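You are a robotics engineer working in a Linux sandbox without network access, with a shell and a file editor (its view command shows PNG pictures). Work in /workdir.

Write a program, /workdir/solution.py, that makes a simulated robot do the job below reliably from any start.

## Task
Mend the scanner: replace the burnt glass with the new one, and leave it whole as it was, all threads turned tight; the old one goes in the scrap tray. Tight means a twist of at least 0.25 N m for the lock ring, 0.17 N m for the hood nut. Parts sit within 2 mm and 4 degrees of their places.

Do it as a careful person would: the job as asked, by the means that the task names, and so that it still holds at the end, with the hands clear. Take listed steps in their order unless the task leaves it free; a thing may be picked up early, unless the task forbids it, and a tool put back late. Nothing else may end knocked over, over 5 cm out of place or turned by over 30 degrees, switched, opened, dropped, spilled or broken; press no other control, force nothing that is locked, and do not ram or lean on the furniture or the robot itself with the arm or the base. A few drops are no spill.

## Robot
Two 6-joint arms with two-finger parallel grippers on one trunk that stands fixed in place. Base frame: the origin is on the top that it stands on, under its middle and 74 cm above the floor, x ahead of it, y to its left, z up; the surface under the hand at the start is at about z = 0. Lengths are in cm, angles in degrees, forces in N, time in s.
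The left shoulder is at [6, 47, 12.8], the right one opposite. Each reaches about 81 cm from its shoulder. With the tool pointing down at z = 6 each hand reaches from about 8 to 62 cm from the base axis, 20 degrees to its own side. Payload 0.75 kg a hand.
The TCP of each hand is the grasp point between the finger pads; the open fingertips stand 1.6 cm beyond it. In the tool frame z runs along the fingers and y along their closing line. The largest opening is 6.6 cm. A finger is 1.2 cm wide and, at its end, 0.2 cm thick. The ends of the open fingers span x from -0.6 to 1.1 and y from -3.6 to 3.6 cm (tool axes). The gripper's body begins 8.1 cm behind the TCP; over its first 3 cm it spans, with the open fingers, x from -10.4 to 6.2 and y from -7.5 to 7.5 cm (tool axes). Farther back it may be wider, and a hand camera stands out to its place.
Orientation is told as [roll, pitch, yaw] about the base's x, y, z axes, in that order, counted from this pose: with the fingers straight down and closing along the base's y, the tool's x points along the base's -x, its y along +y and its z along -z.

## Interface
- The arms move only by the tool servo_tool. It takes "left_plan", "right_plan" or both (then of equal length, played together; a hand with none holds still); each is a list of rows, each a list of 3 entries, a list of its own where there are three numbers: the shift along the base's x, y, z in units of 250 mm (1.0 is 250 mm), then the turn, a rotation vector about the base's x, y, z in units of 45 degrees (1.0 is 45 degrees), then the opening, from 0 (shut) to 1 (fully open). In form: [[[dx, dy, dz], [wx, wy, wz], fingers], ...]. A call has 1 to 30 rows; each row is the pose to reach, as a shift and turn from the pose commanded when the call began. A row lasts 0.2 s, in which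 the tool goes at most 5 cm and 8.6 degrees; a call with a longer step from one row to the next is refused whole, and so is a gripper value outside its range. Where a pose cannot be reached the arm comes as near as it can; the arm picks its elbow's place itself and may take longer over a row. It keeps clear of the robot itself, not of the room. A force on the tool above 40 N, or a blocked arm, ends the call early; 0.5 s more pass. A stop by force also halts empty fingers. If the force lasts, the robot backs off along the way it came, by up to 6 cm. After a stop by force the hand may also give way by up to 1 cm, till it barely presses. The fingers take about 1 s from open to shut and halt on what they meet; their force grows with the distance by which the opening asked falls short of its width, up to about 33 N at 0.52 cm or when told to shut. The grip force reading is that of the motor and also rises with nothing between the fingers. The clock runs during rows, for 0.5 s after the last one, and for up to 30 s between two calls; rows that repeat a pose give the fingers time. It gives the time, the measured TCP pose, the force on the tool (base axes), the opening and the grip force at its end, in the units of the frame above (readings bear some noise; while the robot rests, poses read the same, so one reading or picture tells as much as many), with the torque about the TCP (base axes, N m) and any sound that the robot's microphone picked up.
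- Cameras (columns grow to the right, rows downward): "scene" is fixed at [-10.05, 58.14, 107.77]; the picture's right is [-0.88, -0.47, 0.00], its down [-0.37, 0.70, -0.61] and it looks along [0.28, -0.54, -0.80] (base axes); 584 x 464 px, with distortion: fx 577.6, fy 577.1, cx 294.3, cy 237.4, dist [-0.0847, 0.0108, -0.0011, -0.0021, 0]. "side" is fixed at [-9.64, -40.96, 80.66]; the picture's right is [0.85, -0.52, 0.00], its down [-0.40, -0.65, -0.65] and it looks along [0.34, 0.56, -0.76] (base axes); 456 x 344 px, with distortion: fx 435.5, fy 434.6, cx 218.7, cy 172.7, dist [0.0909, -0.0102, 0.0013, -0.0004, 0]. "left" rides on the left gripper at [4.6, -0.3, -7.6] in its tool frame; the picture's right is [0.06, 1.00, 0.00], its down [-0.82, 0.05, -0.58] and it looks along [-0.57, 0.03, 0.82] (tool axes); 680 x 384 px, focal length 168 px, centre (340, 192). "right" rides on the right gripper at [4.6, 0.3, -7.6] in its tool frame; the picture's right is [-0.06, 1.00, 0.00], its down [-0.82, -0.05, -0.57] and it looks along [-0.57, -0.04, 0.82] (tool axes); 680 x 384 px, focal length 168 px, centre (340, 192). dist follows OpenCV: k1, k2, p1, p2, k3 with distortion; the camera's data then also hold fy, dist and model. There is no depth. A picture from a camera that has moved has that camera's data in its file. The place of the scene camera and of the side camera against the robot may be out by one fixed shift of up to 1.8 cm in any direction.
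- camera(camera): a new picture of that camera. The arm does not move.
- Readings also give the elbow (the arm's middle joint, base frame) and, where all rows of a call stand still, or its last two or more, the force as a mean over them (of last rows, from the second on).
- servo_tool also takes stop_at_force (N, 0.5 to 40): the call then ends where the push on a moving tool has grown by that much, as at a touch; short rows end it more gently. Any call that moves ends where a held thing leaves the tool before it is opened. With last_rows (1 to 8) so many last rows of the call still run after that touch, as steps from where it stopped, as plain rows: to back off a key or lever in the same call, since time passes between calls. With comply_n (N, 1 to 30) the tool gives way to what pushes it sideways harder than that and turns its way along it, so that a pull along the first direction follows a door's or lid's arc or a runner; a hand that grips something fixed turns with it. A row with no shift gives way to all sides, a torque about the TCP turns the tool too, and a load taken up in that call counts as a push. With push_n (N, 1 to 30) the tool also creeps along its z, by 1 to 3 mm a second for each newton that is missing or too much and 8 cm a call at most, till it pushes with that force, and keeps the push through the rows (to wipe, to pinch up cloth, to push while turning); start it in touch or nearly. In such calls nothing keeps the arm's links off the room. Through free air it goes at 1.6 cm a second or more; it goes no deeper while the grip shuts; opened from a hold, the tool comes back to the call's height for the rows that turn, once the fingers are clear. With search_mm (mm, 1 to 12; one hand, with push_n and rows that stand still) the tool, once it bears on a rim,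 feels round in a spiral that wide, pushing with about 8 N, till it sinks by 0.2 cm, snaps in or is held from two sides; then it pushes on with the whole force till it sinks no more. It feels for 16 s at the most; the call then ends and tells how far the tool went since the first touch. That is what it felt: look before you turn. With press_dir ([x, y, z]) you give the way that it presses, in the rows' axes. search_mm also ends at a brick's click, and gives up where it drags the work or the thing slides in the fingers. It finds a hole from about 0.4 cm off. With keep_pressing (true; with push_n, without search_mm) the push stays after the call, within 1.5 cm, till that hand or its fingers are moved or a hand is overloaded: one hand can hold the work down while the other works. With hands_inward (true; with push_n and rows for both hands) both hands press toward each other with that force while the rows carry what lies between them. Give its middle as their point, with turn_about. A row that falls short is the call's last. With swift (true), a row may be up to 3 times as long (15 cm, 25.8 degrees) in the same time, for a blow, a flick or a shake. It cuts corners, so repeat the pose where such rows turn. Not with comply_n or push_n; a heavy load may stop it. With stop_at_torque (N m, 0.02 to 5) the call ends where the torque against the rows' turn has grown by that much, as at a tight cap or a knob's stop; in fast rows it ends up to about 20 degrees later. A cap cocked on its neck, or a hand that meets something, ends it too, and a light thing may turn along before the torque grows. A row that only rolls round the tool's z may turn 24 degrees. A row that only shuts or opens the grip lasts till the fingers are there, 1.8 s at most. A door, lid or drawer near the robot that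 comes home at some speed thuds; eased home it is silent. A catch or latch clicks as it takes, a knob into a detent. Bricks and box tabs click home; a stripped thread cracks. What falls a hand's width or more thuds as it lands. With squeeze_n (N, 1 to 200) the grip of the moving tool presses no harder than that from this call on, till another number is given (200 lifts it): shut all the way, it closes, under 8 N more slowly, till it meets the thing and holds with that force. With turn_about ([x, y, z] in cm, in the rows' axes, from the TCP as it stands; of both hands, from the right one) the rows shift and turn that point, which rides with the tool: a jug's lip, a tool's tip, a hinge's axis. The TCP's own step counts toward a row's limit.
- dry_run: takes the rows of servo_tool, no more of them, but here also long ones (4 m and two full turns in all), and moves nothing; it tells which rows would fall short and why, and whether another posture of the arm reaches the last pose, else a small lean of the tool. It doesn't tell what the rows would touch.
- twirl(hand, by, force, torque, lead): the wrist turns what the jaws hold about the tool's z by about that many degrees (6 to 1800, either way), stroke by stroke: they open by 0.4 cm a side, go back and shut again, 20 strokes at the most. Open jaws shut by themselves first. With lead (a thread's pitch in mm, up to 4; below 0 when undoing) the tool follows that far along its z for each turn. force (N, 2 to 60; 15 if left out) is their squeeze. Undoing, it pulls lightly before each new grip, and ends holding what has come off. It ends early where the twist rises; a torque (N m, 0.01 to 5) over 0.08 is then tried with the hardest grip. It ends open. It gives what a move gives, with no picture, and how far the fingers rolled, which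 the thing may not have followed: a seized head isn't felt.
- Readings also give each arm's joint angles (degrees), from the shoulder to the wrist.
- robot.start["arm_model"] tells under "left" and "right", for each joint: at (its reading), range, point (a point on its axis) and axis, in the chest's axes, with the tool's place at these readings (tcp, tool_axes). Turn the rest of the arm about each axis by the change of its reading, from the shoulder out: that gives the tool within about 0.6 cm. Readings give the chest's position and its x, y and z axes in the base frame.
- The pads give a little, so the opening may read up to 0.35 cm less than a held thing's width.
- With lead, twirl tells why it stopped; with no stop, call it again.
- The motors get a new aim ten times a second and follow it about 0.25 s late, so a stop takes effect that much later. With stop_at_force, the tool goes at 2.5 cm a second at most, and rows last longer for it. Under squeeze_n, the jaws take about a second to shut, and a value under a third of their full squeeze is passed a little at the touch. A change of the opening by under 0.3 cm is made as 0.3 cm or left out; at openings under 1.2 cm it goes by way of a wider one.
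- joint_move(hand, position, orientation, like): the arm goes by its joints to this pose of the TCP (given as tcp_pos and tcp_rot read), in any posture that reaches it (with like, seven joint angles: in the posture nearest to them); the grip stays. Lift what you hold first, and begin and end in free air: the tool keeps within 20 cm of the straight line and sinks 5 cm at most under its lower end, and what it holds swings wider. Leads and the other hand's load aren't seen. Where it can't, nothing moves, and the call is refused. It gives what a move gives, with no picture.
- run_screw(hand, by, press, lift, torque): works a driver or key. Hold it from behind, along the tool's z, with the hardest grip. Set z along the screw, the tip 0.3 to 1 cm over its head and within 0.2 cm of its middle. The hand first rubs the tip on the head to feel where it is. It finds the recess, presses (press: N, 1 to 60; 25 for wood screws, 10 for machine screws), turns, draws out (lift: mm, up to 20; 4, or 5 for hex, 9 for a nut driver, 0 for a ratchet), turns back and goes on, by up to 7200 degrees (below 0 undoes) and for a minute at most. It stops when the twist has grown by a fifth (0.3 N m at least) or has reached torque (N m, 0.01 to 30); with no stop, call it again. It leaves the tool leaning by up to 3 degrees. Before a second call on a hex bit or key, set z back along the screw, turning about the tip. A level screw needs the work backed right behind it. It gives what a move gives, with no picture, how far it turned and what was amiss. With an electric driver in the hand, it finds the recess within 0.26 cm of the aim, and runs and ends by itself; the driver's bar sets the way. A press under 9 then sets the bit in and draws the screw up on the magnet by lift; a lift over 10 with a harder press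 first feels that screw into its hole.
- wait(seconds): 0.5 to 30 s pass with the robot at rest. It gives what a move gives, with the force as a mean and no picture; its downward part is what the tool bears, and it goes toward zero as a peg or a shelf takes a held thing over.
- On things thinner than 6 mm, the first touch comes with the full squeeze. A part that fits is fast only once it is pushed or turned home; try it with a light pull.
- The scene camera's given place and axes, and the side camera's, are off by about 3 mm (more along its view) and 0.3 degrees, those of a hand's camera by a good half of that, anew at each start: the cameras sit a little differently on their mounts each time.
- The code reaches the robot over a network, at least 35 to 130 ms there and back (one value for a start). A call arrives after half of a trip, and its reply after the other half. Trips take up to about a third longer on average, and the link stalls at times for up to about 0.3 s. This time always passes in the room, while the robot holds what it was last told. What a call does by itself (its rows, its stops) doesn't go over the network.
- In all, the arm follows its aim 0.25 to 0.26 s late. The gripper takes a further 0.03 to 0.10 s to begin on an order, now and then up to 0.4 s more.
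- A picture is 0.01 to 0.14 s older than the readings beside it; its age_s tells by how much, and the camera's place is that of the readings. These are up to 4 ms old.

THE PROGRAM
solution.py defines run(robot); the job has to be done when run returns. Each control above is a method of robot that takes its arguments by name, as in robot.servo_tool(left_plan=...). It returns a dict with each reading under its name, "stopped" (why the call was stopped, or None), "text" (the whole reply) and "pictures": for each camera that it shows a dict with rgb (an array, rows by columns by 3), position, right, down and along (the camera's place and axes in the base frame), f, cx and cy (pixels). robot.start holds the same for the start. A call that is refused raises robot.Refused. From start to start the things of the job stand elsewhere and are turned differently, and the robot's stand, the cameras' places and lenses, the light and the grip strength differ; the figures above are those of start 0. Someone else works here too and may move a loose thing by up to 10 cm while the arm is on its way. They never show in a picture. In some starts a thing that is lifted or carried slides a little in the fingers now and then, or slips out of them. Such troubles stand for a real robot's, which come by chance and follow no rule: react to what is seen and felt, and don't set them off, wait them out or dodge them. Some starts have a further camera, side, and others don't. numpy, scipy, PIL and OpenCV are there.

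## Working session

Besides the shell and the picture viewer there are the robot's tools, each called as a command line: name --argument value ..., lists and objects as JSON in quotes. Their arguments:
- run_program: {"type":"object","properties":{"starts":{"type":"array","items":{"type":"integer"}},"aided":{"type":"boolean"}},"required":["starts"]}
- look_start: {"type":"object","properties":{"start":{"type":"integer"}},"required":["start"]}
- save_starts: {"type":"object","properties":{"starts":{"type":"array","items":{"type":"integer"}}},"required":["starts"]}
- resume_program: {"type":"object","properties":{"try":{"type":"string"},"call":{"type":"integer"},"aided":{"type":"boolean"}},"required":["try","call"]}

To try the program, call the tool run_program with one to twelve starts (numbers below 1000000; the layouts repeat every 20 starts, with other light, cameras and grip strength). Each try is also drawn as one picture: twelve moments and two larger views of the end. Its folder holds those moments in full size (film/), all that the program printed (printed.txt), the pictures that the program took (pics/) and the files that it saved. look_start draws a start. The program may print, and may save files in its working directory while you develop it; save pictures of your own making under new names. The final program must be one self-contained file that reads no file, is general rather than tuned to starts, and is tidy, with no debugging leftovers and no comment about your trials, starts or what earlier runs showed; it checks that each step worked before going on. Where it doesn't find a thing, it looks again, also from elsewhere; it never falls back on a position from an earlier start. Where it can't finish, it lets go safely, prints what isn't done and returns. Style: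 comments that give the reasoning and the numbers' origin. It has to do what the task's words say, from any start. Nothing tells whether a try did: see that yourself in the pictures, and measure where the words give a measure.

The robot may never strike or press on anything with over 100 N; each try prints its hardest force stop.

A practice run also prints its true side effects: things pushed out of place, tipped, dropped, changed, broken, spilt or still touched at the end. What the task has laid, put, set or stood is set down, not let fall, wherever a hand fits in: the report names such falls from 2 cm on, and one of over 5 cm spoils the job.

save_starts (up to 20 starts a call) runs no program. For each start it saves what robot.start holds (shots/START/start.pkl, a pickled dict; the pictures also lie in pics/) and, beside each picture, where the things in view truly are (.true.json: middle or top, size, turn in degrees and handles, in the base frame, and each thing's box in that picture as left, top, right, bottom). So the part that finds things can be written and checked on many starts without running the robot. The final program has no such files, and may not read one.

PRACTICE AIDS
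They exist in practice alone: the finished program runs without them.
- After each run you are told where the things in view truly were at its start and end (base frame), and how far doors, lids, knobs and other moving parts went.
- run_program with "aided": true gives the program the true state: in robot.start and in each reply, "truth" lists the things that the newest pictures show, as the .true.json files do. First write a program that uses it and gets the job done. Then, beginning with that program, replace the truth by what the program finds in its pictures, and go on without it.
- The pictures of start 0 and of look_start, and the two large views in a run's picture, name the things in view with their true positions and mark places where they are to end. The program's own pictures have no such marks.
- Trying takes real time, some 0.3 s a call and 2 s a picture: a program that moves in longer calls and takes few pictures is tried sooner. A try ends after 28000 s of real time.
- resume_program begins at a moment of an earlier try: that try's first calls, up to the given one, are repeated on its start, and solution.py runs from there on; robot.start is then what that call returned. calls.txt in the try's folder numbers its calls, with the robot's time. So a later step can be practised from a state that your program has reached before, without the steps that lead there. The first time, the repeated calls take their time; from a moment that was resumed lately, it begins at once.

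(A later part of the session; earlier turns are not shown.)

```bash
cd /workdir; sed -n 1,360p src/g_hand.py
```

```text
# ---------------------------------------------------------------------------------------- The hands

PITCH = 0.1                                   # both threads rise by a millimetre a turn
LEANS = (-52.0, 38.0)                         # farther, and the camera or the gripper's back nears the table
PAD = 0.35                                    # the middle of a fingertip, along the tool's x
SQUARE, RIGHTING, LIFTING, PINCHING = range(4)        # ways to take a part; see Hand.grasp


def gripper(opening):
    """Points on the outside of the gripper, in the tool frame: fingers, their rail, the camera and the wrist.

    The fingers' sizes are those of their outline in the pictures, the others those of the data sheet."""
    sections = (0.2, TIP, (-0.2, 1.0)), (1.0, 0.0, (-0.8, 1.2)), (1.9, -2.0, (-1.5, 1.6)), (3.2, -4.0, (-2.2, 2.0))
    fingers = [[x, side * (opening / 2 + thick), z] for side in (-1, 1) for thick, z, span in sections for x in span]
    rail = [[x, y, z] for x in (-3, 4) for y in (-7.5, -3.5, 0, 3.5, 7.5) for z in (-6, -11)]
    body = [[x, y, z] for x, z in ((6.2, -8), (6.2, -14), (-7, -8), (-10.4, -8), (-12, -14)) for y in (-2.5, 2.5)]
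    return np.vstack([fingers, rail, body, circle([0, 0, -21], 5, 8)])


def fingertip_height(tcp, axes):
    return tcp[2] + (FINGER[:2] @ axes[2]).min()


class Rover(Arm):
    """An arm that sees, and finds its way between things."""

    def __init__(self, robot, side, room):
        super().__init__(robot, side, room.survey)
        self.room = room
        self.held = None                      # the part in the fingers,
        self.tip = self.hold = None           # its foot and axes in the tool frame,
        self.taken = None                     # and what they were when it last came to rest there
        self.surveyed = False                 # whether the errors of this arm's joints are known
        self.edges = 0                        # how many edges of the scanner the last picture showed

    # Seeing

    def measure(self, part, view, foot, turned, spread, search, frame=np.eye(3)):
        """Fit a part's pose to a view.

        Against the scanner's edges, a part's outline lies 0.08 cm too far towards the camera's side."""
        bias = 0.08 * self.pose()[1][:, 0]
        foot, turned, found = part.shape.fit(view, foot + bias, turned, [*spread, 3.0], search, frame)
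        return foot - bias, turned, found

    def see(self, margin=0.0):
        """A picture.  It corrects the pose of the load in the fingers, and of the hand over the scanner."""
        view = self.look()
        tcp, axes = self.pose()
        if self.held:
            self.see_load(view, tcp, axes)
            for body in self.held.shape.bodies:
                view.cover(view.hidden, (body @ self.hold.T + self.tip) @ axes.T + tcp)
        self.edges = 0
        if self.surveyed and self.room.over_scanner(tcp, margin):
            self.edges = self.survey.update(view, self, self.room.on_scanner())
        return view

    def see_load(self, view, tcp, axes):
        """Find how the load sits.  The pads fix it but for sliding between them and tipping about their closing line.

        One picture tells depth and tilt poorly, so it is trusted with them only when the load has moved."""
        self.check_width(self.held)
        for moved, spread in ((False, [0.12, 0.05, 0.2, 0.5, 1.5]), (True, [0.5, 0.1, 0.5, 1.0, 8.0])):
            tip, hold = self.taken
            foot, turned, found = self.measure(self.held, view, tcp + axes @ tip, axes @ hold, spread, 15, axes)
            if found > 0.3:
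                self.tip, self.hold = axes.T @ (foot - tcp), axes.T @ turned
                if moved:
                    self.taken = self.tip, self.hold
            if found > 0.6 and length(self.tip - tip) < 0.4:
                return
        if found <= 0.3:
            raise Trouble(f"the {self.held.name} does not show in the fingers")

    def check_width(self, part):
        if not self.spans(part):
            part.dropped = not part.mounted
            raise Trouble(f"the fingers do not hold the {part.name}")

    def spans(self, part):
        """Whether the opening suits a part.  The pads give by up to 0.35 cm."""
        return -0.5 < self.width - 2 * part.shape.radius < 0.3

    def foot(self):
        """Where the load's foot is."""
        tcp, axes = self.pose()
        return tcp + axes @ self.tip

    # Finding a way

    def outline(self, poses, opening):
        """Points on the gripper and its load at some poses."""
        points = gripper(max(opening, self.width * bool(self.held)))
        if self.held:
            points = np.vstack([points, self.held.shape.points[::5] @ self.hold.T + self.tip])
        return np.array([points @ axes.T + tcp for tcp, axes in poses])

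    def elbow_clear(self, tcp, axes):
        """With the wrist drawn in, the arm leans back towards the wall.  Its elbow stands out by 3 cm."""
        if self.polar(tcp - 20 * axes[:, 2])[1] > 32 or self.room.walls.foot is None:
            return True
        q = self.joints_for(tcp, axes)
        return q is not None and self.room.walls.distance(self.chain.elbow(q)) > 5.5

    def within_reach(self, tcp, axes):
        """A pose, drawn in or out as far as the arm's length and its elbow ask."""
        outward = spin(self.bearing(tcp))[:, 0]
        for _ in range(12):
            if self.polar(tcp)[1] > 35 and not self.reaches(tcp, axes):
                tcp = tcp - outward
            elif not self.elbow_clear(tcp, axes):
                tcp = tcp + outward
            else:
                break
        return tcp, axes

    def strain(self, points):
        """How far points lie outside of the ring, 24 to 48 cm from the shoulder, in which the arm moves well."""
        return np.maximum(np.abs(np.linalg.norm((points - self.chain.shoulder)[:, :2], axis=1) - 36) - 12, 0)

    def near_itself(self, tcp):
        return self.polar(tcp)[1] < 25 or length(tcp[:2]) < 20

    def permitted(self, poses):
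        """Near its own stand and mast, the robot has the last word on where the hand may go."""
        path = [self.joints_for(*pose) for pose in poses[::-1][::1 + len(poses) // 28][::-1]]     # 30 rows at most
        if any(q is None for q in path):
            return False
        return "robot's body" not in self.robot.dry_run(**self.rows(path, [self.opening] * len(path)))["text"]

    def allowed(self, tcp, axes):
        """Whether the robot lets the hand be at a pose, asked by a way that keeps off the mast."""
        if not self.near_itself(tcp):
            return True
        here = self.pose()
        aside = [self.unpolar(self.bearing(at), 28.0, 22.0) for at in (here[0], tcp)]
        stops = [here, (aside[0], here[1]), (aside[1], axes), self.within_reach(tcp + 10 * UP, axes), (tcp, axes)]
        return self.permitted([pose for leg in zip(stops, stops[1:]) for pose in self.line(*leg, 4.0)])

    def route(self, start, end, level, pull):
        """Poses from one to another, rising to a level and bowing towards the shoulder; or None.

        Up there the tool leans little: rolling round with much lean would straighten the wrist."""
        def raised(at, turned):
            lean = np.clip(lean_for(turned[2]), -15, 15)
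            return self.within_reach(np.r_[at[:2], level], facing(yaw_of(turned), lean))

        stops = [raised(*stop) if level > stop[0][2] else stop for stop in (start, end)]
        if pull:
            half = self.line(*stops, 1.0)
            at, turned = half[len(half) // 2]
            stops.insert(1, self.within_reach(self.unpolar(*self.polar(at) * [1, 1 - pull, 1]), turned))
        if any(self.joints_for(*stop) is None for stop in stops):
            return None
        legs = [(a, b) for a, b in zip([start] + stops, stops + [end])
                if length(a[0] - b[0]) + length(a[1] - b[1]) > 1e-6]
        return [start] + [pose for leg in legs for pose in self.line(*leg, 3.0)]

    def travel(self, tcp, axes, opening=None):
        """Go to a pose in free air, by the lowest way that has room.  The highest passes over the leaflet."""
        start, wide, ways = self.pose(), max(self.opening, opening or 0.0), []
        for level, pull in product((0, 8, 12, 16, 20, 30), (0.0, 0.25, -0.2, 0.5)):
            poses = self.route(start, (tcp, axes), level, pull)
            if poses is None:
                continue
            free = self.room.clearance(self.outline(poses, wide))
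            if free.min() < min(0.5, free[0], free[-1]) or not all(self.elbow_clear(*pose) for pose in poses[3::2]):
                continue
            # The ends may lie close to things; from there on the gap has to grow to 2.5 cm,
            # which covers the errors of the fixed cameras and the arm's lag.
            run = np.r_[0, np.cumsum([length(b[0] - a[0]) for a, b in zip(poses, poses[1:])])]
            wanted = np.minimum(2.5, np.minimum(free[0] + 0.3 * run, free[-1] + 0.3 * (run[-1] - run)))
            lack = np.max(wanted - free)
            if lack >= 0.05:
                ways.append((lack + 0.01 * run[-1], poses[1:]))
            elif self.go(poses[1:], opening):
                return
        if not any(self.go(poses, opening) for _, poses in sorted(ways, key=lambda way: way[0])):
            raise Trouble(f"the {self.side} hand finds no free way")

    def go(self, poses, opening):
        """Follow some poses, unless the joints cannot or the robot objects."""
        if poses:
            path = self.path(poses)
            if path is None or any(self.near_itself(tcp) for tcp, _ in poses) and not self.permitted(poses):
                return False
            self.follow(path, opening)
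        return True

    def lookout(self, turn, radius=28.0, height=31.0):
        """A pose in front of the shoulder, turned towards the table's middle; by default above the leaflet."""
        heading = turn if self.side == "right" else -turn
        return self.unpolar(heading, radius, height), facing(heading)

    def rest(self):
        """Get out of the way of the other hand and of the fixed cameras."""
        if length(self.pose()[0] - self.lookout(10)[0]) > 3:
            self.travel(*self.lookout(10))

    def stance(self, options, lift, opening, *but, least=0.5):
        """Of some poses, the one with the most room that the arm reaches, also higher up by `lift`; or None.

        Where there is room enough, little roll and little lean count."""
        if not options:
            return None
        lifted = [(tcp + lift * UP, axes) for tcp, axes in options]
        free = np.minimum(*(self.room.clearance(self.outline(poses, opening), *but) for poses in (options, lifted)))
        merit = [min(gap, 2.5) - abs(self.roll_for(*pose)) / 200 - tilt_of(-pose[1]) / 20
                 for gap, pose in zip(free, options)]
        for k in np.argsort(merit)[::-1]:
            if (free[k] > least and self.reaches(*options[k]) and self.reaches(*lifted[k])
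                    and self.elbow_clear(*lifted[k]) and self.allowed(*options[k])):
                return options[k]
        return None

    def take_bearings(self):
        """Find the errors of this arm's joints from two good pictures of the scanner, taken over its near end."""
        middle, good = self.survey.place([0, 0, 0]), 0
        ends = self.survey.place([[0, -STUD_Y, 0], [0, STUD_Y, 0]])
        end = min(ends, key=lambda end: length(end - self.chain.shoulder))
        stations = (0.7, 18, 45), (0.7, 17, -45), (1.0, 17, 0), (0.5, 19, 70), (0.5, 19, -70), (1.1, 20, 20)
        for share, height, turn in stations:
            pose = self.within_reach(middle + share * (end - middle) + height * UP,
                                     facing(heading_of(middle - end) + turn))
            if not self.allowed(*pose):
                continue
            self.travel(*pose)
            if self.surveyed:
                self.see(margin=10.0)
            else:                             # the edges are too far off to follow, so the whole top is matched first
                view, yaws = self.look(), self.survey.state[2] + np.arange(-12, 13, 2)
                score, foot, axes = match(view, SCANNER_PROBES[1:], yaws, near=middle)
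                self.edges = self.survey.update(view, self, self.room.on_scanner(), (foot, axes)) if score > 0.15 else 0
            self.surveyed |= self.edges >= 3
            good += self.edges >= 3
            if good == 2:
                return
        self.surveyed = False
        raise Trouble(f"the {self.side} camera does not make out the scanner")

    def viewpoints(self, part):
        """Up to four poses, as close as there is room for, that show a part from sides as far apart as can be."""
        def sees(tcp, axes):
            sight = middle + np.linspace(0.3, 0.9, 7)[:, None] * (tcp + axes @ self.mount[0] - middle)
            return self.room.clearance(sight, part) > 0

        middle, chosen = part.middle(), []
        for apart, (height, back) in product((80, 25), ((6, 6), (9, 7), (8, 0), (13, 8), (13, 0), (18, 10))):
            options = [(middle + facing(yaw) @ [back, 0, -height], facing(yaw)) for yaw in range(0, 360, 30)]
            while len(chosen) < 4:
                options = [(tcp, axes) for tcp, axes in options if sees(tcp, axes)
                           and all(abs(wrap(yaw_of(axes) - yaw_of(other))) > apart for _, other in chosen)]
                pose = self.stance(options, 0.0, FULL_OPEN, least=2.0)
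                if pose is None:
                    break
                chosen.append(pose)
        return sorted(chosen, key=lambda pose: self.roll_for(*pose))


class Hand(Rover):
    """An arm that takes, puts and screws parts."""

    # Taking

    def headings(self, part, foot, turned):
        """The headings at which the fingers may close on a part."""
        if 12 < tilt_of(turned) < 168:        # across its axis
            return heading_of(turned[:, 2]) + np.array([0, 180])
        if part.grasp:
            return [yaw_of(turned) + part.grasp[0]]
        if self.room.on_seat(part, foot):     # along a diagonal, from the outside, the camera sees the most edges
            return [self.survey.state[2] + yaw for yaw in (-135, -45, 45, 135) if yaw * part.seat[1] <= 0]
        return range(0, 360, 15)

    @staticmethod
    def bite(part, foot, turned, yaw, lean):
        """The pose that has a part's waist between the fingertips, and those clear of what it lies on."""
        axes, shape = facing(yaw, lean), part.shape
        waist = foot + shape.waist * turned[:, 2]
        if abs(lean) <= 10 and tilt_of(turned) < 12:      # a thread has to lie on the wrist's axis
            return waist - axes @ [0 if part.tight else PAD, 0, part.grip - shape.waist], axes
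        across = (shape.points @ turned.T + foot - waist) @ axes[:, 1]
        tcp = waist - axes @ [PAD, -(across.min() + across.max()) / 2, TIP - 0.6]
        return tcp + max(foot[2] + shape.bottom(turned) + 0.15 - fingertip_height(tcp, axes), 0) * UP, axes

    def grasp(self, part, foot, turned, way=SQUARE, spare=0.0):
        """The best pose to take a part that is at a pose, with some room to spare; or None.

        A SQUARE grip can put it on its seat.  A RIGHTING one leans towards its top, so that leaning
        back turns it up by as much as a right angle.  A LIFTING one can carry it elsewhere.
        A PINCHING one comes from any side that the opening allows, and is good for sliding it only."""
        options, yaws, opening = [], self.headings(part, foot, turned), part.opening
        if way == PINCHING:
            opening, points = part.wide, part.shape.points @ turned.T
            yaws = [yaw for yaw in range(0, 360, 15) if np.ptp(points @ spin(yaw)[:, 1]) < opening - 0.6]
        for yaw in yaws:
            along = lean_for(facing(yaw).T @ turned[:, 2])
            if way == SQUARE and tilt_of(turned) < 12:
                # Leaning makes the arm longer, which the tall hood may need.
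                leans = [part.grasp[1]] if part.grasp else [0, -10, 10] if part.shape is HOOD else [0]
            elif way == RIGHTING and tilt_of(turned) >= 12:
                leans = LEANS if tilt_of(turned) >= 168 else [np.clip(-along, *LEANS)]
            else:
                leans = [0, -15, 15, -30, 30, -45] if way in (LIFTING, PINCHING) else []
            options += [self.bite(part, foot, turned, yaw, lean) for lean in leans]
        if way == PINCHING:                   # the edge of the pads will do
            options = [(tcp + spin(yaw_of(axes)) @ [off, 0, 0], axes)
                       for off in (0, -0.5, 0.5) for tcp, axes in options]
        return self.stance(options, self.lift_for(part, foot), opening, part, *self.room.bed(part, foot),
                           least=spare + (0.5 if way in (SQUARE, RIGHTING) else 0.15))

    def lift_for(self, part, foot):
        """How far a part has to go straight up: to a centimetre over what it sits in, or well off the table."""
        return max(part.gates[0] + 1.0 - foot[2], 2.0) if self.room.on_seat(part, foot) else 2.3

    def behold(self, part, view, spread, search):
        """Correct a loose part's pose from a view."""
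        upright = tilt_of(part.axes) < 3
        tilt = 0.5 if upright and part.foot[2] < 1 else 2.0
        foot, turned, found = self.measure(part, view, part.foot, part.axes, [spread, spread, 0.2, tilt, tilt], search)
        if found < (0.55 if upright else 0.4):            # the pose of a lying part is known less well
            part.lost = part.dropped = True
            raise Trouble(f"the {part.name} is not where it was")
        part.foot, part.axes = foot, turned

    def approach(self, part, pose, opening):
        """Bring the open fingers round a part, to a pose that is corrected by what the camera sees."""
        (tcp, axes), waist, turned = pose, part.waist(), part.axes
        clear = part.top() - fingertip_height(tcp, axes)  # this much higher, the fingertips are level with its top

        def corrected():
            self.room.things()
            turn = spin(rotvec(part.axes @ turned.T)[2])
            return part.waist() + turn @ (pose[0] - waist), turn @ pose[1]

        self.travel(tcp + (clear + (1.5 if self.room.over_scanner(part.foot) else 3.5)) * UP, axes, opening)
        view = self.see()
        if part.mounted:
            self.room.things()
            if part.shape.shift_in(view, part.foot, part.axes, 8)[1] < 0.25:
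                part.mounted, part.lost, part.dropped = False, True, True
                raise Trouble(f"the {part.name} does not show on the scanner")
        else:
            self.behold(part, view, 2.0, 45)
            if length(corrected()[0] - tcp) > 2.0:        # the room round the fingers has to be judged anew
                raise Trouble(f"the {part.name} stands elsewhere than expected")
            tcp, axes = corrected()
            self.move(tcp + (clear + 0.8) * UP, axes, speed=1.5)
            self.settle(tcp + (clear + 0.8) * UP, axes, within=0.15)
            self.behold(part, self.see(), 0.5, 12)
        tcp, axes = corrected()
        self.move(tcp, axes, speed=1.0)
        self.settle(tcp, axes, height=0.15)

    def pick(self, part, pose):
        """Take a part, undoing its thread if it is on one, and lift it clear."""
        self.approach(part, pose, part.opening)
```

```bash
cd /workdir; sed -n 361,703p src/g_hand.py
```

```text
        if part.tight and self.room.on_thread(part):
            self.unscrew(part)
        else:
            self.grip(0.0, squeeze_n=part.squeeze)
        self.check_width(part)
        tcp, axes = self.pose()
        if part.shape is HOOD and part.mounted:           # it has to go back the way it came
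            part.grasp = yaw_of(pose[1]) - yaw_of(part.axes), round(lean_for(pose[1][2]))
        # The pads centre the part and turn its axis across their closing line.
        hold = axes.T @ part.axes
        waist = axes.T @ (part.waist() - tcp)
        hold = aligning(hold[:, 2], hold[:, 2] * [1, 0, 1]) @ hold
        self.tip, self.hold = self.taken = waist * [1, 0, 1] - part.shape.waist * hold[:, 2], hold
        lift, self.held, part.mounted, part.foot = self.lift_for(part, part.foot), part, False, None
        self.move(tcp + lift * UP, axes, speed=0.8, free=False)
        self.see()

    def drag(self, part, pose):
        """Pinch a part that lies in a tight spot, and slide it 5 cm into the open."""
        self.approach(part, pose, part.wide)
        tcp, axes = self.pose()
        shifts = circle([0, 0, 0.3], 5.0, 12)
        ends = part.middle() + shifts
        cost = self.strain(ends) - np.minimum(self.room.clearance(ends[:, None], part), 8)
        for shift in shifts[np.argsort(cost)][:5]:
            if self.stance([(tcp + shift, axes)], 3.0, part.wide, part, least=0.15):
                self.grip(0.0, squeeze_n=part.squeeze)
                self.move(tcp + shift, axes, speed=1.0)
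                part.foot = part.foot + shift
                break
        self.withdraw(part, part.wide)

    def square(self):
        """Whether the load can go on its seat as it is held.  A thread must not wobble as the wrist rolls."""
        if self.held.tight:
            return length(self.tip[:2]) < 0.25 and abs(lean_for(self.hold[:, 2])) < 3.5
        return abs(lean_for(self.hold[:, 2])) < 15

    # Carrying

    def carry(self, foot, turns, lift, *but, least=0.5):
        """The best of some tool axes, and the TCP, to hold the load with its foot at a place; or None."""
        options = [(foot - axes @ self.tip, axes) for axes in turns]
        return self.stance(options, lift, self.held.opening, *but, least=least)

    def ferry(self, tcp, axes):
        """Carry the load to a pose.  It goes down or up beside the scanner, and is low while it travels and turns."""
        ends = sorted([self.pose(), (tcp, axes)], key=lambda pose: pose[0][2])
        (low, _), (high, turned) = ends
        if self.room.over_scanner(high, 1.0) and not self.room.over_scanner(low, 1.0):
            height = 2.3 - (turned @ self.tip)[2] - self.held.shape.bottom(turned @ self.hold)
            spots = np.vstack([circle([*high[:2], height], radius) for radius in range(7, 18, 2)])
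            # The high stretch counts threefold, since a part is safer near the table.
            cost = 3 * np.linalg.norm((spots - high)[:, :2], axis=1) + np.linalg.norm((spots - low)[:, :2], axis=1)
            direct = 3 * length((high - low)[:2]) + 0.1 * abs(self.roll_for(*ends[0]) - self.roll_for(*ends[1]))
            free = self.room.clearance(self.outline([(spot, turned) for spot in spots], self.opening))
            for k in np.argsort(cost):
                if cost[k] > direct - 3:
                    break
                if free[k] > 2.5 and self.stance([(spots[k], turned)], high[2] - height, self.opening):
                    self.travel(spots[k], turned)
                    break
        self.travel(tcp, axes)

    # Putting

    def let_go(self):
        """Open, rise clear of the part, and look at it."""
        part, turned = self.held, self.pose()[1] @ self.hold
        part.foot, part.axes, self.held = self.foot(), turned, None
        part.dropped = tilt_of(turned) > 15   # laid on its side, it may roll
        if not part.dropped:
            part.axes = aligning(turned[:, 2], UP) @ turned
        self.withdraw(part)
        if not part.dropped:
            self.behold(part, self.see(), 0.4, 12)

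    def withdraw(self, part, opening=None):
        """Open, and rise until the fingertips are well over a part."""
        self.grip(opening or part.opening)
        tcp, axes = self.pose()
        self.room.things()
        self.move(tcp + (part.top() - fingertip_height(tcp, axes) + 1.2) * UP, axes, speed=1.0)

    def laying(self, yaws=range(0, 360, 15)):
        """Tool axes that set the load down upright or, if that takes too much lean, on its side or head.

        A part rocks onto its face by itself from 8 degrees off."""
        upright = lean_for(self.hold[:, 2])
        leans = upright - np.sign(upright) * np.array([0, 90, 180])
        lean = next(np.clip(lean, *LEANS) for lean in leans if LEANS[0] - 8 < lean < LEANS[1] + 8)
        return [facing(yaw, lean) for yaw in yaws]

    def set_down(self, spot, yaw):
        """Lower the load until it rests on a spot, whose height is known to a centimetre, and let go."""
        axes = self.laying([yaw])[0]
        foot = spot - self.held.shape.bottom(axes @ self.hold) * UP
        self.move(foot + 0.9 * UP - axes @ self.tip, axes, speed=1.5)
        if not self.lower(foot - 1.2 * UP, axes, self.tip) or self.foot()[2] > foot[2] + 0.8:
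            raise Trouble(f"the {self.held.name} does not come to rest")
        self.let_go()

    def berth(self, spot, taker, least):
        """A pose that has the load on a spot, turned so that a hand can take it further; or None."""
        part, turns = self.held, self.laying()
        foot = spot - part.shape.bottom(turns[0] @ self.hold) * UP
        way = RIGHTING if tilt_of(turns[0] @ self.hold) > 45 else SQUARE
        while pose := self.carry(foot, turns, 4.0, least=least):
            if taker.grasp(part, foot, pose[1] @ self.hold, way, spare=1.0):
                break
            turns = [axes for axes in turns if abs(wrap(yaw_of(axes) - yaw_of(pose[1]))) > 50]
        return pose

    def park(self, partner=None):
        """Set the load down on the nearest free spot of the table from which a hand can take it further."""
        part, taker = self.held, partner or self
        spots = self.room.free_places(part)
        # A short way is best, though not back to where it was taken.  Within 20 cm of the
        # robot's mast it is cramped, and behind it there is no way.
        way = np.linalg.norm((spots - self.foot())[:, :2], axis=1)
        strain = np.array([self.strain(spots), taker.strain(spots)])
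        cost = way + 2 * strain.sum(0) + 2 * np.maximum(20 - np.linalg.norm(spots, axis=1), 0)
        spots = spots[[k for k in np.argsort(cost) if way[k] > 2 and strain[:, k].max() < 10 and spots[k, 0] > -1]]
        gaps = self.room.clearance(spots[:, None] + UP) - part.shape.girth
        for least in (3.5, 2.5, 1.5):
            for spot in spots[gaps > least]:
                if pose := self.berth(spot, taker, least):
                    self.ferry(pose[0] + 2.3 * UP, pose[1])
                    self.see()
                    self.set_down(spot, yaw_of(pose[1]))
                    return
        raise Trouble(f"there is no room for the {part.name}")

    def discard(self):
        """Lay the load on the middle of the tray's floor, 0.4 above the table, once the tray is seen under it."""
        tray = self.room.tray
        for _ in range(4):
            pose = self.carry(tray.foot + 0.4 * UP, self.laying(), 5.0, tray)
            if pose is None:
                raise Trouble(f"the {self.side} hand cannot get at the tray")
            self.ferry(pose[0] + 5.0 * UP, pose[1])
            score, foot, axes = self.room.spot(tray, self.see())
            tray.lost = score < 0.35          # the fingers and their load hide up to half of it
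            if tray.lost:
                break
            moved, tray.foot, tray.axes = length(foot - tray.foot), foot, axes
            if moved < 1.2:
                self.set_down(foot + 0.4 * UP, yaw_of(pose[1]))
                return
        raise Trouble("the tray is not where it was")

    def insert(self):
        """Put the load on its seat, start its thread if it has one, and keep the fingers on it."""
        part, seat = self.held, self.survey.place(self.held.seat)

        def axes_at(yaw):
            if part.shape is HOOD:            # its ears have to meet the studs
                return self.survey.axes @ self.hold.T
            return facing(yaw, 0.0 if part.tight else lean_for(self.hold[:, 2]))

        lift = part.gates[0] + 1.2 - part.seat[2]
        pose = self.carry(seat, [axes_at(yaw) for yaw in self.headings(part, seat, self.survey.axes)], lift,
                          *self.room.bed(part, seat))
        if pose is None:
            raise Trouble(f"the {self.side} hand cannot bring the {part.name} to its seat")
        yaw = yaw_of(pose[1])
        self.ferry(pose[0] + lift * UP, pose[1])
        self.see()
        self.settle(self.survey.place(part.seat) + lift * UP, axes_at(yaw), self.tip, within=0.15, height=0.4)
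        # A picture is taken just over each gate.  Only a thread needs a push, to start.
        heights = [gate + 0.45 for gate in part.gates] + [part.seat[2] - (0.8 if part.tight else 0.1)]
        # The fits have about 0.1 cm of play.  After two landings on a rim, the aim goes a little to the sides.
        for aside in [np.zeros(3)] * 2 + [*circle([0, 0, 0], 0.09, 3), *-circle([0, 0, 0], 0.15, 3)]:
            if not self.square():
                raise Trouble(f"the {part.name} sits askew in the fingers")
            for height in heights:
                if self.foot()[2] > height + 0.15:
                    rests = self.lower(self.survey.place([*part.seat[:2], height]) + aside, axes_at(yaw), self.tip)
                    self.see()
                    if rests:
                        break
            home = self.foot()[2] < part.seat[2] + 0.3 and tilt_of(self.pose()[1] @ self.hold) < 6
            if home and (not part.tight or self.start_thread()):
                return
            self.move(self.pose()[0] + 0.9 * UP, axes_at(yaw), speed=0.8, free=False)
        raise Trouble(f"the {part.name} does not go onto its seat")

    def leave_seated(self):
        """Let go of a part on its seat, and see that it sits.

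        One picture tells its distance only roughly; in doubt, it is looked at from all sides.
        Caught on a rim or a stud, it would lean by 5 degrees or more, or stand half a centimetre high."""
        part = self.held
        self.let_go()
        off = part.foot - self.survey.place(part.seat)
        ray = part.foot - self.camera(self.survey.errors(self.side))[0]
        along = off @ ray / length(ray)
        if length(off - along * ray / length(ray)) > 0.17 or abs(along) > 0.4 or tilt_of(part.axes) > 6:
            part.dropped = True
            self.examine(part)
            turned = part.shape is HOOD and abs(wrap(yaw_of(part.axes) - self.survey.state[2], 180)) > 5
            if part.dropped or turned or length(part.foot - self.survey.place(part.seat)) > 0.35 \
                    or tilt_of(part.axes) > 3.5:
                raise Trouble(f"the {part.name} does not sit right")
        part.mounted = True

    # Threads

    def regrip(self, part, roll):
        """Let go of a part on its thread, roll back, and take it again with the wrist on its axis."""
        if self.opening != part.opening:
            self.grip(part.opening)
        self.stroke(roll - self.roll)
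        self.settle(self.survey.place(part.place) + part.grip * UP, facing(yaw_of(self.pose()[1])),
                    within=0.08, height=0.2)
        self.grip(0.0, squeeze_n=part.squeeze)
        self.check_width(part)

    def turn(self, part, angle, **options):
        """Turn a part along its thread.  Tells whether a stop ended that."""
        roll = self.roll
        stopped = self.stroke(angle, PITCH * angle / 360, **options)
        part.place[2] = np.clip(part.place[2] + PITCH * (self.roll - roll) / 360, part.tight, part.seat[2])
        return stopped

    def comes_off(self):
        """Try the part with a light pull, of about 10 N.  A free one rises by more than half of the command."""
        height = self.pose()[0][2]
        self.follow([self.q + self.rise(0.4)], free=False)
        return self.pose()[0][2] > height + 0.17

    def unscrew(self, part):
        """Undo a part stroke by stroke, and end holding it."""
        for _ in range(14):                   # twice what the longer thread takes
            self.regrip(part, -self.ROLL)
            self.turn(part, 2 * self.ROLL)
            if self.comes_off():
                part.foot, part.axes = self.pose()[0] - part.grip * UP, np.eye(3)
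                return
        raise Trouble(f"the {part.name} does not come off")

    def start_thread(self):
        """Turn the load, which is pressed on its seat.  Tells whether the thread now holds it."""
        part = self.held
        part.place[2] = part.seat[2]
        self.turn(part, -self.ROLL - self.roll, pace=15.0)
        if not self.comes_off():
            part.mounted, self.held = True, None
        return part.mounted

    def twist(self, part):
        """The torque about a part's axis."""
        return self.torque[2] + np.cross(self.pose()[0] - self.survey.place(part.place), self.force)[2] / 100

    def nip_up(self, part):
        """Turn a snug part on in small steps.  Tells whether it got tight.

        The wrist's own friction adds up to 0.1 N m to the readings, and they scatter by 0.03.  Two of them have
        to pass the twist asked for by four times that; ten will do without, where the fingers slip on a nut."""
        twists = []
        while len(twists) < 20 and self.roll > -self.ROLL - 5:
            self.turn(part, -4.0)
            twists.append(self.twist(part) - 0.1)
            for count, margin in ((2, 0.12), (10, 0.0)):
                if len(twists) >= count and np.mean(twists[-count:]) > part.twist + margin:
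                    return True
        return False

    def tighten(self, part):
        """Run a part down its thread and turn it tight.  Each stroke leaves 30 degrees of the roll for that."""
        for _ in range(14):
            self.regrip(part, self.ROLL)
            # The stop acts a quarter second late, so the last turn is slow.
            pace = 5.0 if part.place[2] - part.tight < 1.2 * PITCH else 14.0
            if tight := self.turn(part, 30 - 2 * self.ROLL, pace=pace, stop_at_torque=0.1) and self.nip_up(part):
                break
        self.withdraw(part)
        if not tight or part.place[2] - part.tight > 1.5 * PITCH:
            part.mounted = False              # it will be taken off and put on afresh
            raise Trouble(f"the {part.name} " + ("jams before its thread's end" if tight else "does not get tight"))

    # After a mishap

    def examine(self, part):
        """Tell how a fallen part lies, from pictures taken close by from several sides.

        The right pose scores over 0.6.  A poorer fit leaves the part in doubt."""
        views, doubles = [], [other for other in self.room.doubles(part) if other is not self.room.body]
        for pose in self.viewpoints(part):
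            self.travel(*pose, FULL_OPEN)
            views.append(self.room.without(self.see(), doubles))
        score, foot, axes = part.shape.identify(views, part.middle()) if views else (0.0, None, None)
        if score < 0.3:
            part.lost = part.dropped = True
            part.decoys.append(part.foot)
            raise Trouble(f"what looked like the {part.name} is something else")
        middle = foot + axes @ part.shape.centre
        floor = self.room.floor(middle)
        if part.shape in (GLASS, BURNT) and tilt_of(axes) > 90:      # a glass is the same either way up
            axes = axes @ rot([0, 180, 0])
        if axes[:, 1] @ part.axes[:, 1] < 0:                         # of two headings that look alike, keep the nearer
            axes = axes @ spin(180)
        # Off its seat, what is within 15 degrees of upright and half a centimetre of the floor stands on that.
        flat = aligning(axes[:, 2], np.sign(axes[2, 2]) * UP) @ axes
        lowest = middle[2] - (flat @ part.shape.centre)[2] + part.shape.bottom(flat)
        if abs(axes[2, 2]) > 0.96 and lowest < floor + 0.5 and not self.room.on_seat(part, foot):
            axes = flat
        foot = middle - axes @ part.shape.centre
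        if foot[2] + part.shape.bottom(axes) < floor + 0.5:
            foot[2] = floor - part.shape.bottom(axes)
        part.foot, part.axes, part.dropped, part.decoys = foot, axes, score < 0.55, []

    def abandon(self):
        """Set the load down right where it is."""
        if part := self.held:
            self.lower(self.foot() * [1, 1, 0] - 3 * UP, self.pose()[1], self.tip)
            self.let_go()
            part.dropped = True

    def recover(self):
        """Get empty and clear, setting down what is still held."""
        part = self.held
        if part:
            self.note(self.robot.wait(seconds=1.0))       # emptied fingers take a second to shut
        tcp, axes = self.pose()
        if part and self.spans(part):
            foot = self.foot()
            at_thread = part.tight and self.room.on_seat(part, foot) and foot[2] < part.gates[-1] + 0.3
            if not at_thread or self.comes_off():
                if foot[2] < 2 or self.room.over_scanner(foot) and foot[2] < part.gates[0] + 0.8:
                    self.move(tcp + self.lift_for(part, foot) * UP, axes, speed=0.8, free=False)
                self.park()
                return
            part.mounted, self.held = True, None          # its thread holds it
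        elif part:                                        # it has slipped out, and will be looked for below
            part.foot, part.axes, self.held = self.foot(), axes @ self.hold, None
            part.lost = part.dropped = True
            if not self.room.over_scanner(part.foot):
                part.foot[2] = 0.0
        if self.opening < 1:
            self.grip(min(self.width + 1.5, FULL_OPEN))
        if tcp[2] < 16:                                   # up there the fingertips clear the hood
            self.move(tcp + min(4.0, 16 - tcp[2]) * UP, axes, speed=1.0)
```

```bash
cd /workdir; cat src/h_job.py; for s in 162 169; do grep -n -A16 "PRINT Setback: the fingers do not hold" runs/048_start$s/log.txt | cut -c1-220 | tail -12; done; grep -h -A8 "pick . burnt glass" runs/04[48]_start*/log.txt | grep "grip 0.0" | awk '{print $NF}' | sort | uniq -c
```

```text
# ---------------------------------------------------------------------------------------- The job

class Job:
    """The steps of the leaflet, each tried again when it does not work out."""

    TRIES = 12

    def __init__(self, robot):
        self.robot, self.survey = robot, Survey()
        self.room = Room(robot, self.survey)
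        self.hands = [Hand(robot, side, self.room) for side in ("left", "right")]
        # Heights are the scanner's own.  Each grip keeps the fingertips just above what the part
        # sits in, and each opening leaves 0.7 cm or more on either side.  Metal gets the
        # full squeeze (200 sets no limit), glass less, and the rubber seal the least, to stay round.
        self.nuts = [Part("hood nut", NUT, (0, y, 7.2), [7.5], grip=3.3, opening=3.8, squeeze=200,
                          tight=6.6, twist=0.17) for y in (STUD_Y, -STUD_Y)]
        self.hood = Part("hood", HOOD, (0, 0, 6.2), [9.6, 7.5], grip=6.9, opening=6.0, squeeze=200)
        self.ring = Part("lock ring", RING, (0, 0, 7.4), [9.3, 7.8], grip=2.8, opening=FULL_OPEN, squeeze=200,
                         tight=7.1, twist=0.25)
        self.seal = Part("seal ring", SEAL, (0, 0, 8.3), [8.8], grip=1.85, opening=5.6, squeeze=10)
        self.burnt = Part("burnt glass", BURNT, (0, 0, 7.3), [7.8], grip=2.3, opening=5.2, squeeze=15)
        self.new = Part("new glass", GLASS, (0, 0, 7.3), [7.8], grip=2.3, opening=5.2, squeeze=15, mounted=False)
        self.room.parts = [*self.nuts, self.hood, self.ring, self.seal, self.burnt, self.new]

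    # Looking about

    def nearest(self, point):
        """Both hands, the nearer one first; the left one if that makes no odds."""
        return sorted(self.hands, key=lambda hand: length(hand.chain.shoulder - point) - (hand.side == "left"))

    def views(self, near=None):
        """Pictures from ever more places: above the last known one, the fixed cameras, then all round."""
        if near is not None:
            hand = self.nearest(near)[0]
            above = np.r_[near[:2] + 0.15 * (hand.chain.shoulder - near)[:2], 18.0]
            options = [(above, facing(hand.bearing(near) + turn)) for turn in range(-90, 91, 30)]
            if pose := hand.stance(options, 0.0, FULL_OPEN, least=2.0):
                self.use(hand).travel(*pose, FULL_OPEN)
                yield hand.see()
        self.stand_clear()
        yield from self.room.fixed_views()
        # The hands go lower than the leaflet's top only once its place is known.
        stations = (45, 30, 31), (75, 30, 31), (10, 28, 31), (60, 38, 22), (30, 30, 20), (90, 30, 20)
        for (turn, radius, height), hand in product(stations, self.hands):
            pose = hand.lookout(turn, radius, height)
            if height > 30 or not self.room.leaflet.lost and hand.stance([pose], 0.0, FULL_OPEN, least=3.0):
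                self.use(hand).travel(*pose)
                yield hand.see()

    def find(self, *things):
        """Look for those of some things that are lost, until each has matched well."""
        best = {thing: (0.0,) for thing in things if thing.lost}
        if not best:
            return
        for view in self.views(next(iter(best)).foot):
            self.room.note_table(view)
            for thing in [thing for thing in best if thing.lost]:
                found = self.room.spot(thing, view)
                best[thing] = max(best[thing], found, key=MERIT)
                if found[0] > thing.sure:
                    self.room.accept(thing, *found[1:])
            if not any(thing.lost for thing in best):
                return
        # What is partly hidden in all views matches less well.
        for thing in [thing for thing in best if thing.lost]:
            if best[thing][0] < 0.7 * thing.sure:
                raise Trouble(f"the {thing.name} is nowhere to be seen")
            self.room.accept(thing, *best[thing][1:])

    def locate(self, part):
        """Make sure that a part's place is known and, after a fall, how it lies.  A doubtful look is repeated once."""
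        self.find(part)
        for _ in range(2):
            if part.dropped:
                hand = next((hand for hand in self.nearest(part.foot) if len(hand.viewpoints(part)) > 1), None)
                if hand is None:
                    part.lost = True
                    part.decoys.append(part.foot)
                    raise Trouble(f"neither hand can get a close look at the {part.name}")
                self.ready(hand).examine(part)
        part.dropped = False
        self.room.things()

    # Sharing the work

    def use(self, hand):
        """Clear the way for a hand."""
        for other in self.hands:
            if other is not hand:
                other.rest()
        return hand

    def ready(self, hand):
        """Clear the way for a hand, and see that it knows where it is."""
        if not self.use(hand).surveyed:
            hand.take_bearings()
        return hand

    def choose(self, part, hands, ways):
        """The first of some hands that can take a part in the first of some ways, and its pose for that."""
        for way, hand in product(ways, hands):
            if hand.grasp(part, part.foot, part.axes, way):
                self.ready(hand)
                self.room.things()            # taking bearings has refined the scanner's place
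                if pose := hand.grasp(part, part.foot, part.axes, way):
                    return hand, pose
        return None, None

    def take(self, part):
        """Pick a part up anyhow, and tell the hand.  One that no grip fits is slid into the open, for another try."""
        hand, pose = self.choose(part, self.nearest(part.foot), (SQUARE, RIGHTING, LIFTING))
        if hand:
            hand.pick(part, pose)
            return hand
        part.dropped = not part.mounted       # it will be looked at afresh
        if not self.room.bed(part, part.foot):
            hand, pose = self.choose(part, self.nearest(part.foot), [PINCHING])
            if hand:
                hand.drag(part, pose)
        raise Trouble(f"the {part.name} is hard to get at")

    def fetch(self, part, goal, ways=(SQUARE,)):
        """Pick a part up with a hand that can bring it to a goal.

        Where that cannot be done at once, it is first turned up, or passed on by way of the table."""
        takers = [hand for hand in self.nearest(goal[0]) if hand.grasp(part, *goal)]
        if not takers:
            raise Trouble(f"neither hand can bring the {part.name} to its place")
        for _ in range(5):                    # turning it up from its head takes two
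            self.locate(part)
            hand, pose = self.choose(part, takers, ways)
            if hand:
                hand.pick(part, pose)
                return hand
            self.take(part).park(takers[0])
        raise Trouble(f"the {part.name} cannot be taken as it lies")

    # The steps.  Each can be begun again from wherever it broke off.

    def prepare(self):
        """Find the things, and where the table is free."""
        room = self.room
        for hand in self.hands:
            hand.look()
            if hand.pose()[0][2] < 30:        # back from the leaflet, and above it
                bearing, radius, _ = hand.polar(hand.pose()[0])
                hand.move(*hand.lookout(abs(bearing), min(radius, 32.0)))
        self.find(room.scanner, room.leaflet, room.tray, self.new)
        self.stand_clear()
        for view in room.fixed_views():
            room.note_table(view)

    def take_off(self, part):
        """Take a part off the scanner and set it down on the table."""
        self.locate(part)
        if self.room.over_scanner(part.foot, part.shape.radius + 1.0):
            self.take(part).park()
            self.locate(part)

    def discard(self, part):
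        """Lay a part in the tray, and see that it lies there."""
        tray = self.room.tray
        self.find(tray)
        self.locate(part)
        if not self.room.in_tray(part.middle()):
            self.fetch(part, (tray.foot + 0.4 * UP, np.eye(3)), (SQUARE, RIGHTING)).discard()
            self.locate(part)
        if not self.room.in_tray(part.middle()):
            raise Trouble(f"the {part.name} is not in the tray")

    def put_on(self, part):
        """Put a part on its seat, and turn it tight if it has a thread."""
        if part.mounted:                      # its thread has taken, but is not tight yet
            hand, pose = self.choose(part, self.nearest(part.foot), [SQUARE])
            if hand is None:
                raise Trouble(f"neither hand can get at the {part.name}")
            hand.approach(part, pose, part.opening)
        else:
            hand = self.fetch(part, (self.survey.place(part.seat), self.survey.axes))
            hand.insert()
        if part.tight:
            hand.tighten(part)
        else:
            hand.leave_seated()

    def review(self, part):
        """Look into the tray once more, since someone else works here too."""
        view = next(self.views(part.foot))
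        if part.shape.shift_in(view, part.foot, part.axes, 20)[1] < 0.4:
            part.lost = part.dropped = self.room.tray.lost = True
        self.discard(part)

    def stand_clear(self):
        for hand in self.hands:
            hand.rest()

    def steps(self):
        """Each step in words, its method and its part."""
        outer = [*self.nuts, self.hood, self.ring, self.seal]
        return ([("find the scanner, the tray and the new glass", self.prepare)]
                + [(f"take off the {part.name}", self.take_off, part) for part in outer]
                + [("put the burnt glass in the tray", self.discard, self.burnt)]
                + [(f"put on the {part.name}", self.put_on, part) for part in [self.new, *outer[::-1]]]
                + [("see that the burnt glass is still in the tray", self.review, self.burnt),
                   ("take the hands away", self.stand_clear)])

    # Trying again

    def works(self, step, *parts):
        """Whether a step goes through.  A fit that does not converge shows as a ValueError or a cv2.error."""
        try:
            step(*parts)
        except (Trouble, self.robot.Refused, ValueError, cv2.error) as trouble:
            print(f"Setback: {trouble}")
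            return False
        return True

    def recover(self):
        """Get both hands empty and clear, setting down what they hold.  Tells whether they are empty."""
        for hand in self.hands:
            for step in [hand.recover] * 4 + [hand.abandon]:
                if self.works(step):
                    break
        return not any(hand.held for hand in self.hands)

    def attempt(self, step, *parts):
        """Whether a step can be done, in a few tries."""
        for _ in range(self.TRIES):
            if self.works(step, *parts):
                return True
            if not self.recover():
                break
        return False


def run(robot):
    job = Job(robot)
    steps = job.steps()
    while steps and job.attempt(*steps[0][1:]):
        steps.pop(0)
    if steps:
        job.works(job.stand_clear)
        print("Not done: " + "; ".join(step[0] for step in steps))
    else:
        print("The scanner is mended.")
174-268  pick r burnt glass t=431.1 real=433
175-270   travel r [14.66  5.26 12.4 ] [ 0.1 -0.4 44.6] F [0.4 1.4 1.4] T -0.05 w 5.23
176-271   see 4 r [14.63  5.23 12.39] [ 0.  -0.3 44.6] F [0.4 1.4 1.4] T -0.05 w 5.23 [14.42  4.84 -0.17] [-0.76 -0.3  -0.04  0.92  1.64  1.82]
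177-271      shift_in [1 1] 0.73
178-276   grip 0.0 r [14.69  5.18  9.58] [ 0.7  0.  45. ] F [0.2 2.5 0.6] T -0.03 w 3.49
179-278   see 3 tip [ 0.33 -0.02  2.19] hold [0.11 0.01] mid [14.5   4.89  9.64] rel [0.1  0.1  9.64] TRUE [14.6  5.   9.5] tilt 0 yaw -90.0
180-278  discard r t=441.3 real=442
181-280   travel r [ 14.2  -18.17   8.28] [-0.1 -0.5 74.9] F [ 0.7 -0.5  1.6] T 0.0 w 3.49
182-281   see 0 tip [0.4 0.  2.4] hold [0.   0.01] mid [ 14.1  -18.54   6.63] rel [ -0.22 -23.34   6.63] TRUE [ 14.4 -18.4   6.4] tilt 1 yaw -60.0
183-281   spot scrap tray 0.6 [ 14.   -18.75   0.  ] 78 TRUE [ 13.8 -20.8   1.3] tilt 0 yaw -100.0
184-281   set_down r [ 14.   -18.75   0.4 ] 75.0 t=446.6 real=449
185-287    lower True [ 13.89 -18.73   0.58] rel [ -0.43 -23.52   0.58] [0.3 0.3 8.5]
194-307  pick r burnt glass t=499.8 real=481
195-309   travel r [14.98  5.4  11.96] [ 0.3 -0.2 46.4] F [ 1.4  5.7 -0.1] T 0.02 w 5.23
196-310   see 4 r [14.96  5.35 11.98] [ 0.3 -0.1 46.3] F [ 1.4  5.7 -0.1] T 0.02 w 5.23 [14.85  5.04  1.24] [ 0.95  0.53 -0.01 -0.98 -2.74 -0.89]
197-310      shift_in [1 1] 0.74
198-316   grip 0.0 r [15.16  5.37  9.68] [-0.1 -0.7 46.2] F [0.1 0.3 0.3] T -0.02 w 3.47
199-318   see 3 tip [0.43 0.   2.29] hold [-0.63 -0.02] mid [14.95  4.99  9.8 ] rel [0.11 0.   9.8 ] TRUE [14.6  5.   9.7] tilt 0 yaw -92.0
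200-318  discard r t=510.4 real=489
201-320   travel r [27.77  2.01  4.68] [-0.5 -1.  46.3] F [ 1.2 -0.4  2. ] T 0.04 w 3.47
202-321   travel r [ 25.14 -21.01   8.04] [-0.2 -1.1 60.2] F [0.5 0.8 1. ] T -0.01 w 3.47
203-322   see 0 tip [0.42 0.01 2.29] hold [-0.62 -0.01] mid [ 24.94 -21.34   6.49] rel [  9.55 -26.53   6.49] TRUE [ 24.4 -21.5   6.5] tilt 1 yaw -78.0
204-322   spot scrap tray 0.64 [ 26.25 -21.25   0.  ] -90 TRUE [ 25.9 -21.2   1.3] tilt 0 yaw -92.0
205-323   travel r [ 26.47 -21.07   7.58] [-0.2 -0.2 45. ] F [-2.2 -1.3 -0.7] T 0.07 w 3.47
      4 3.46
      5 3.47
     17 3.48
      5 3.49
      2 4.43
```

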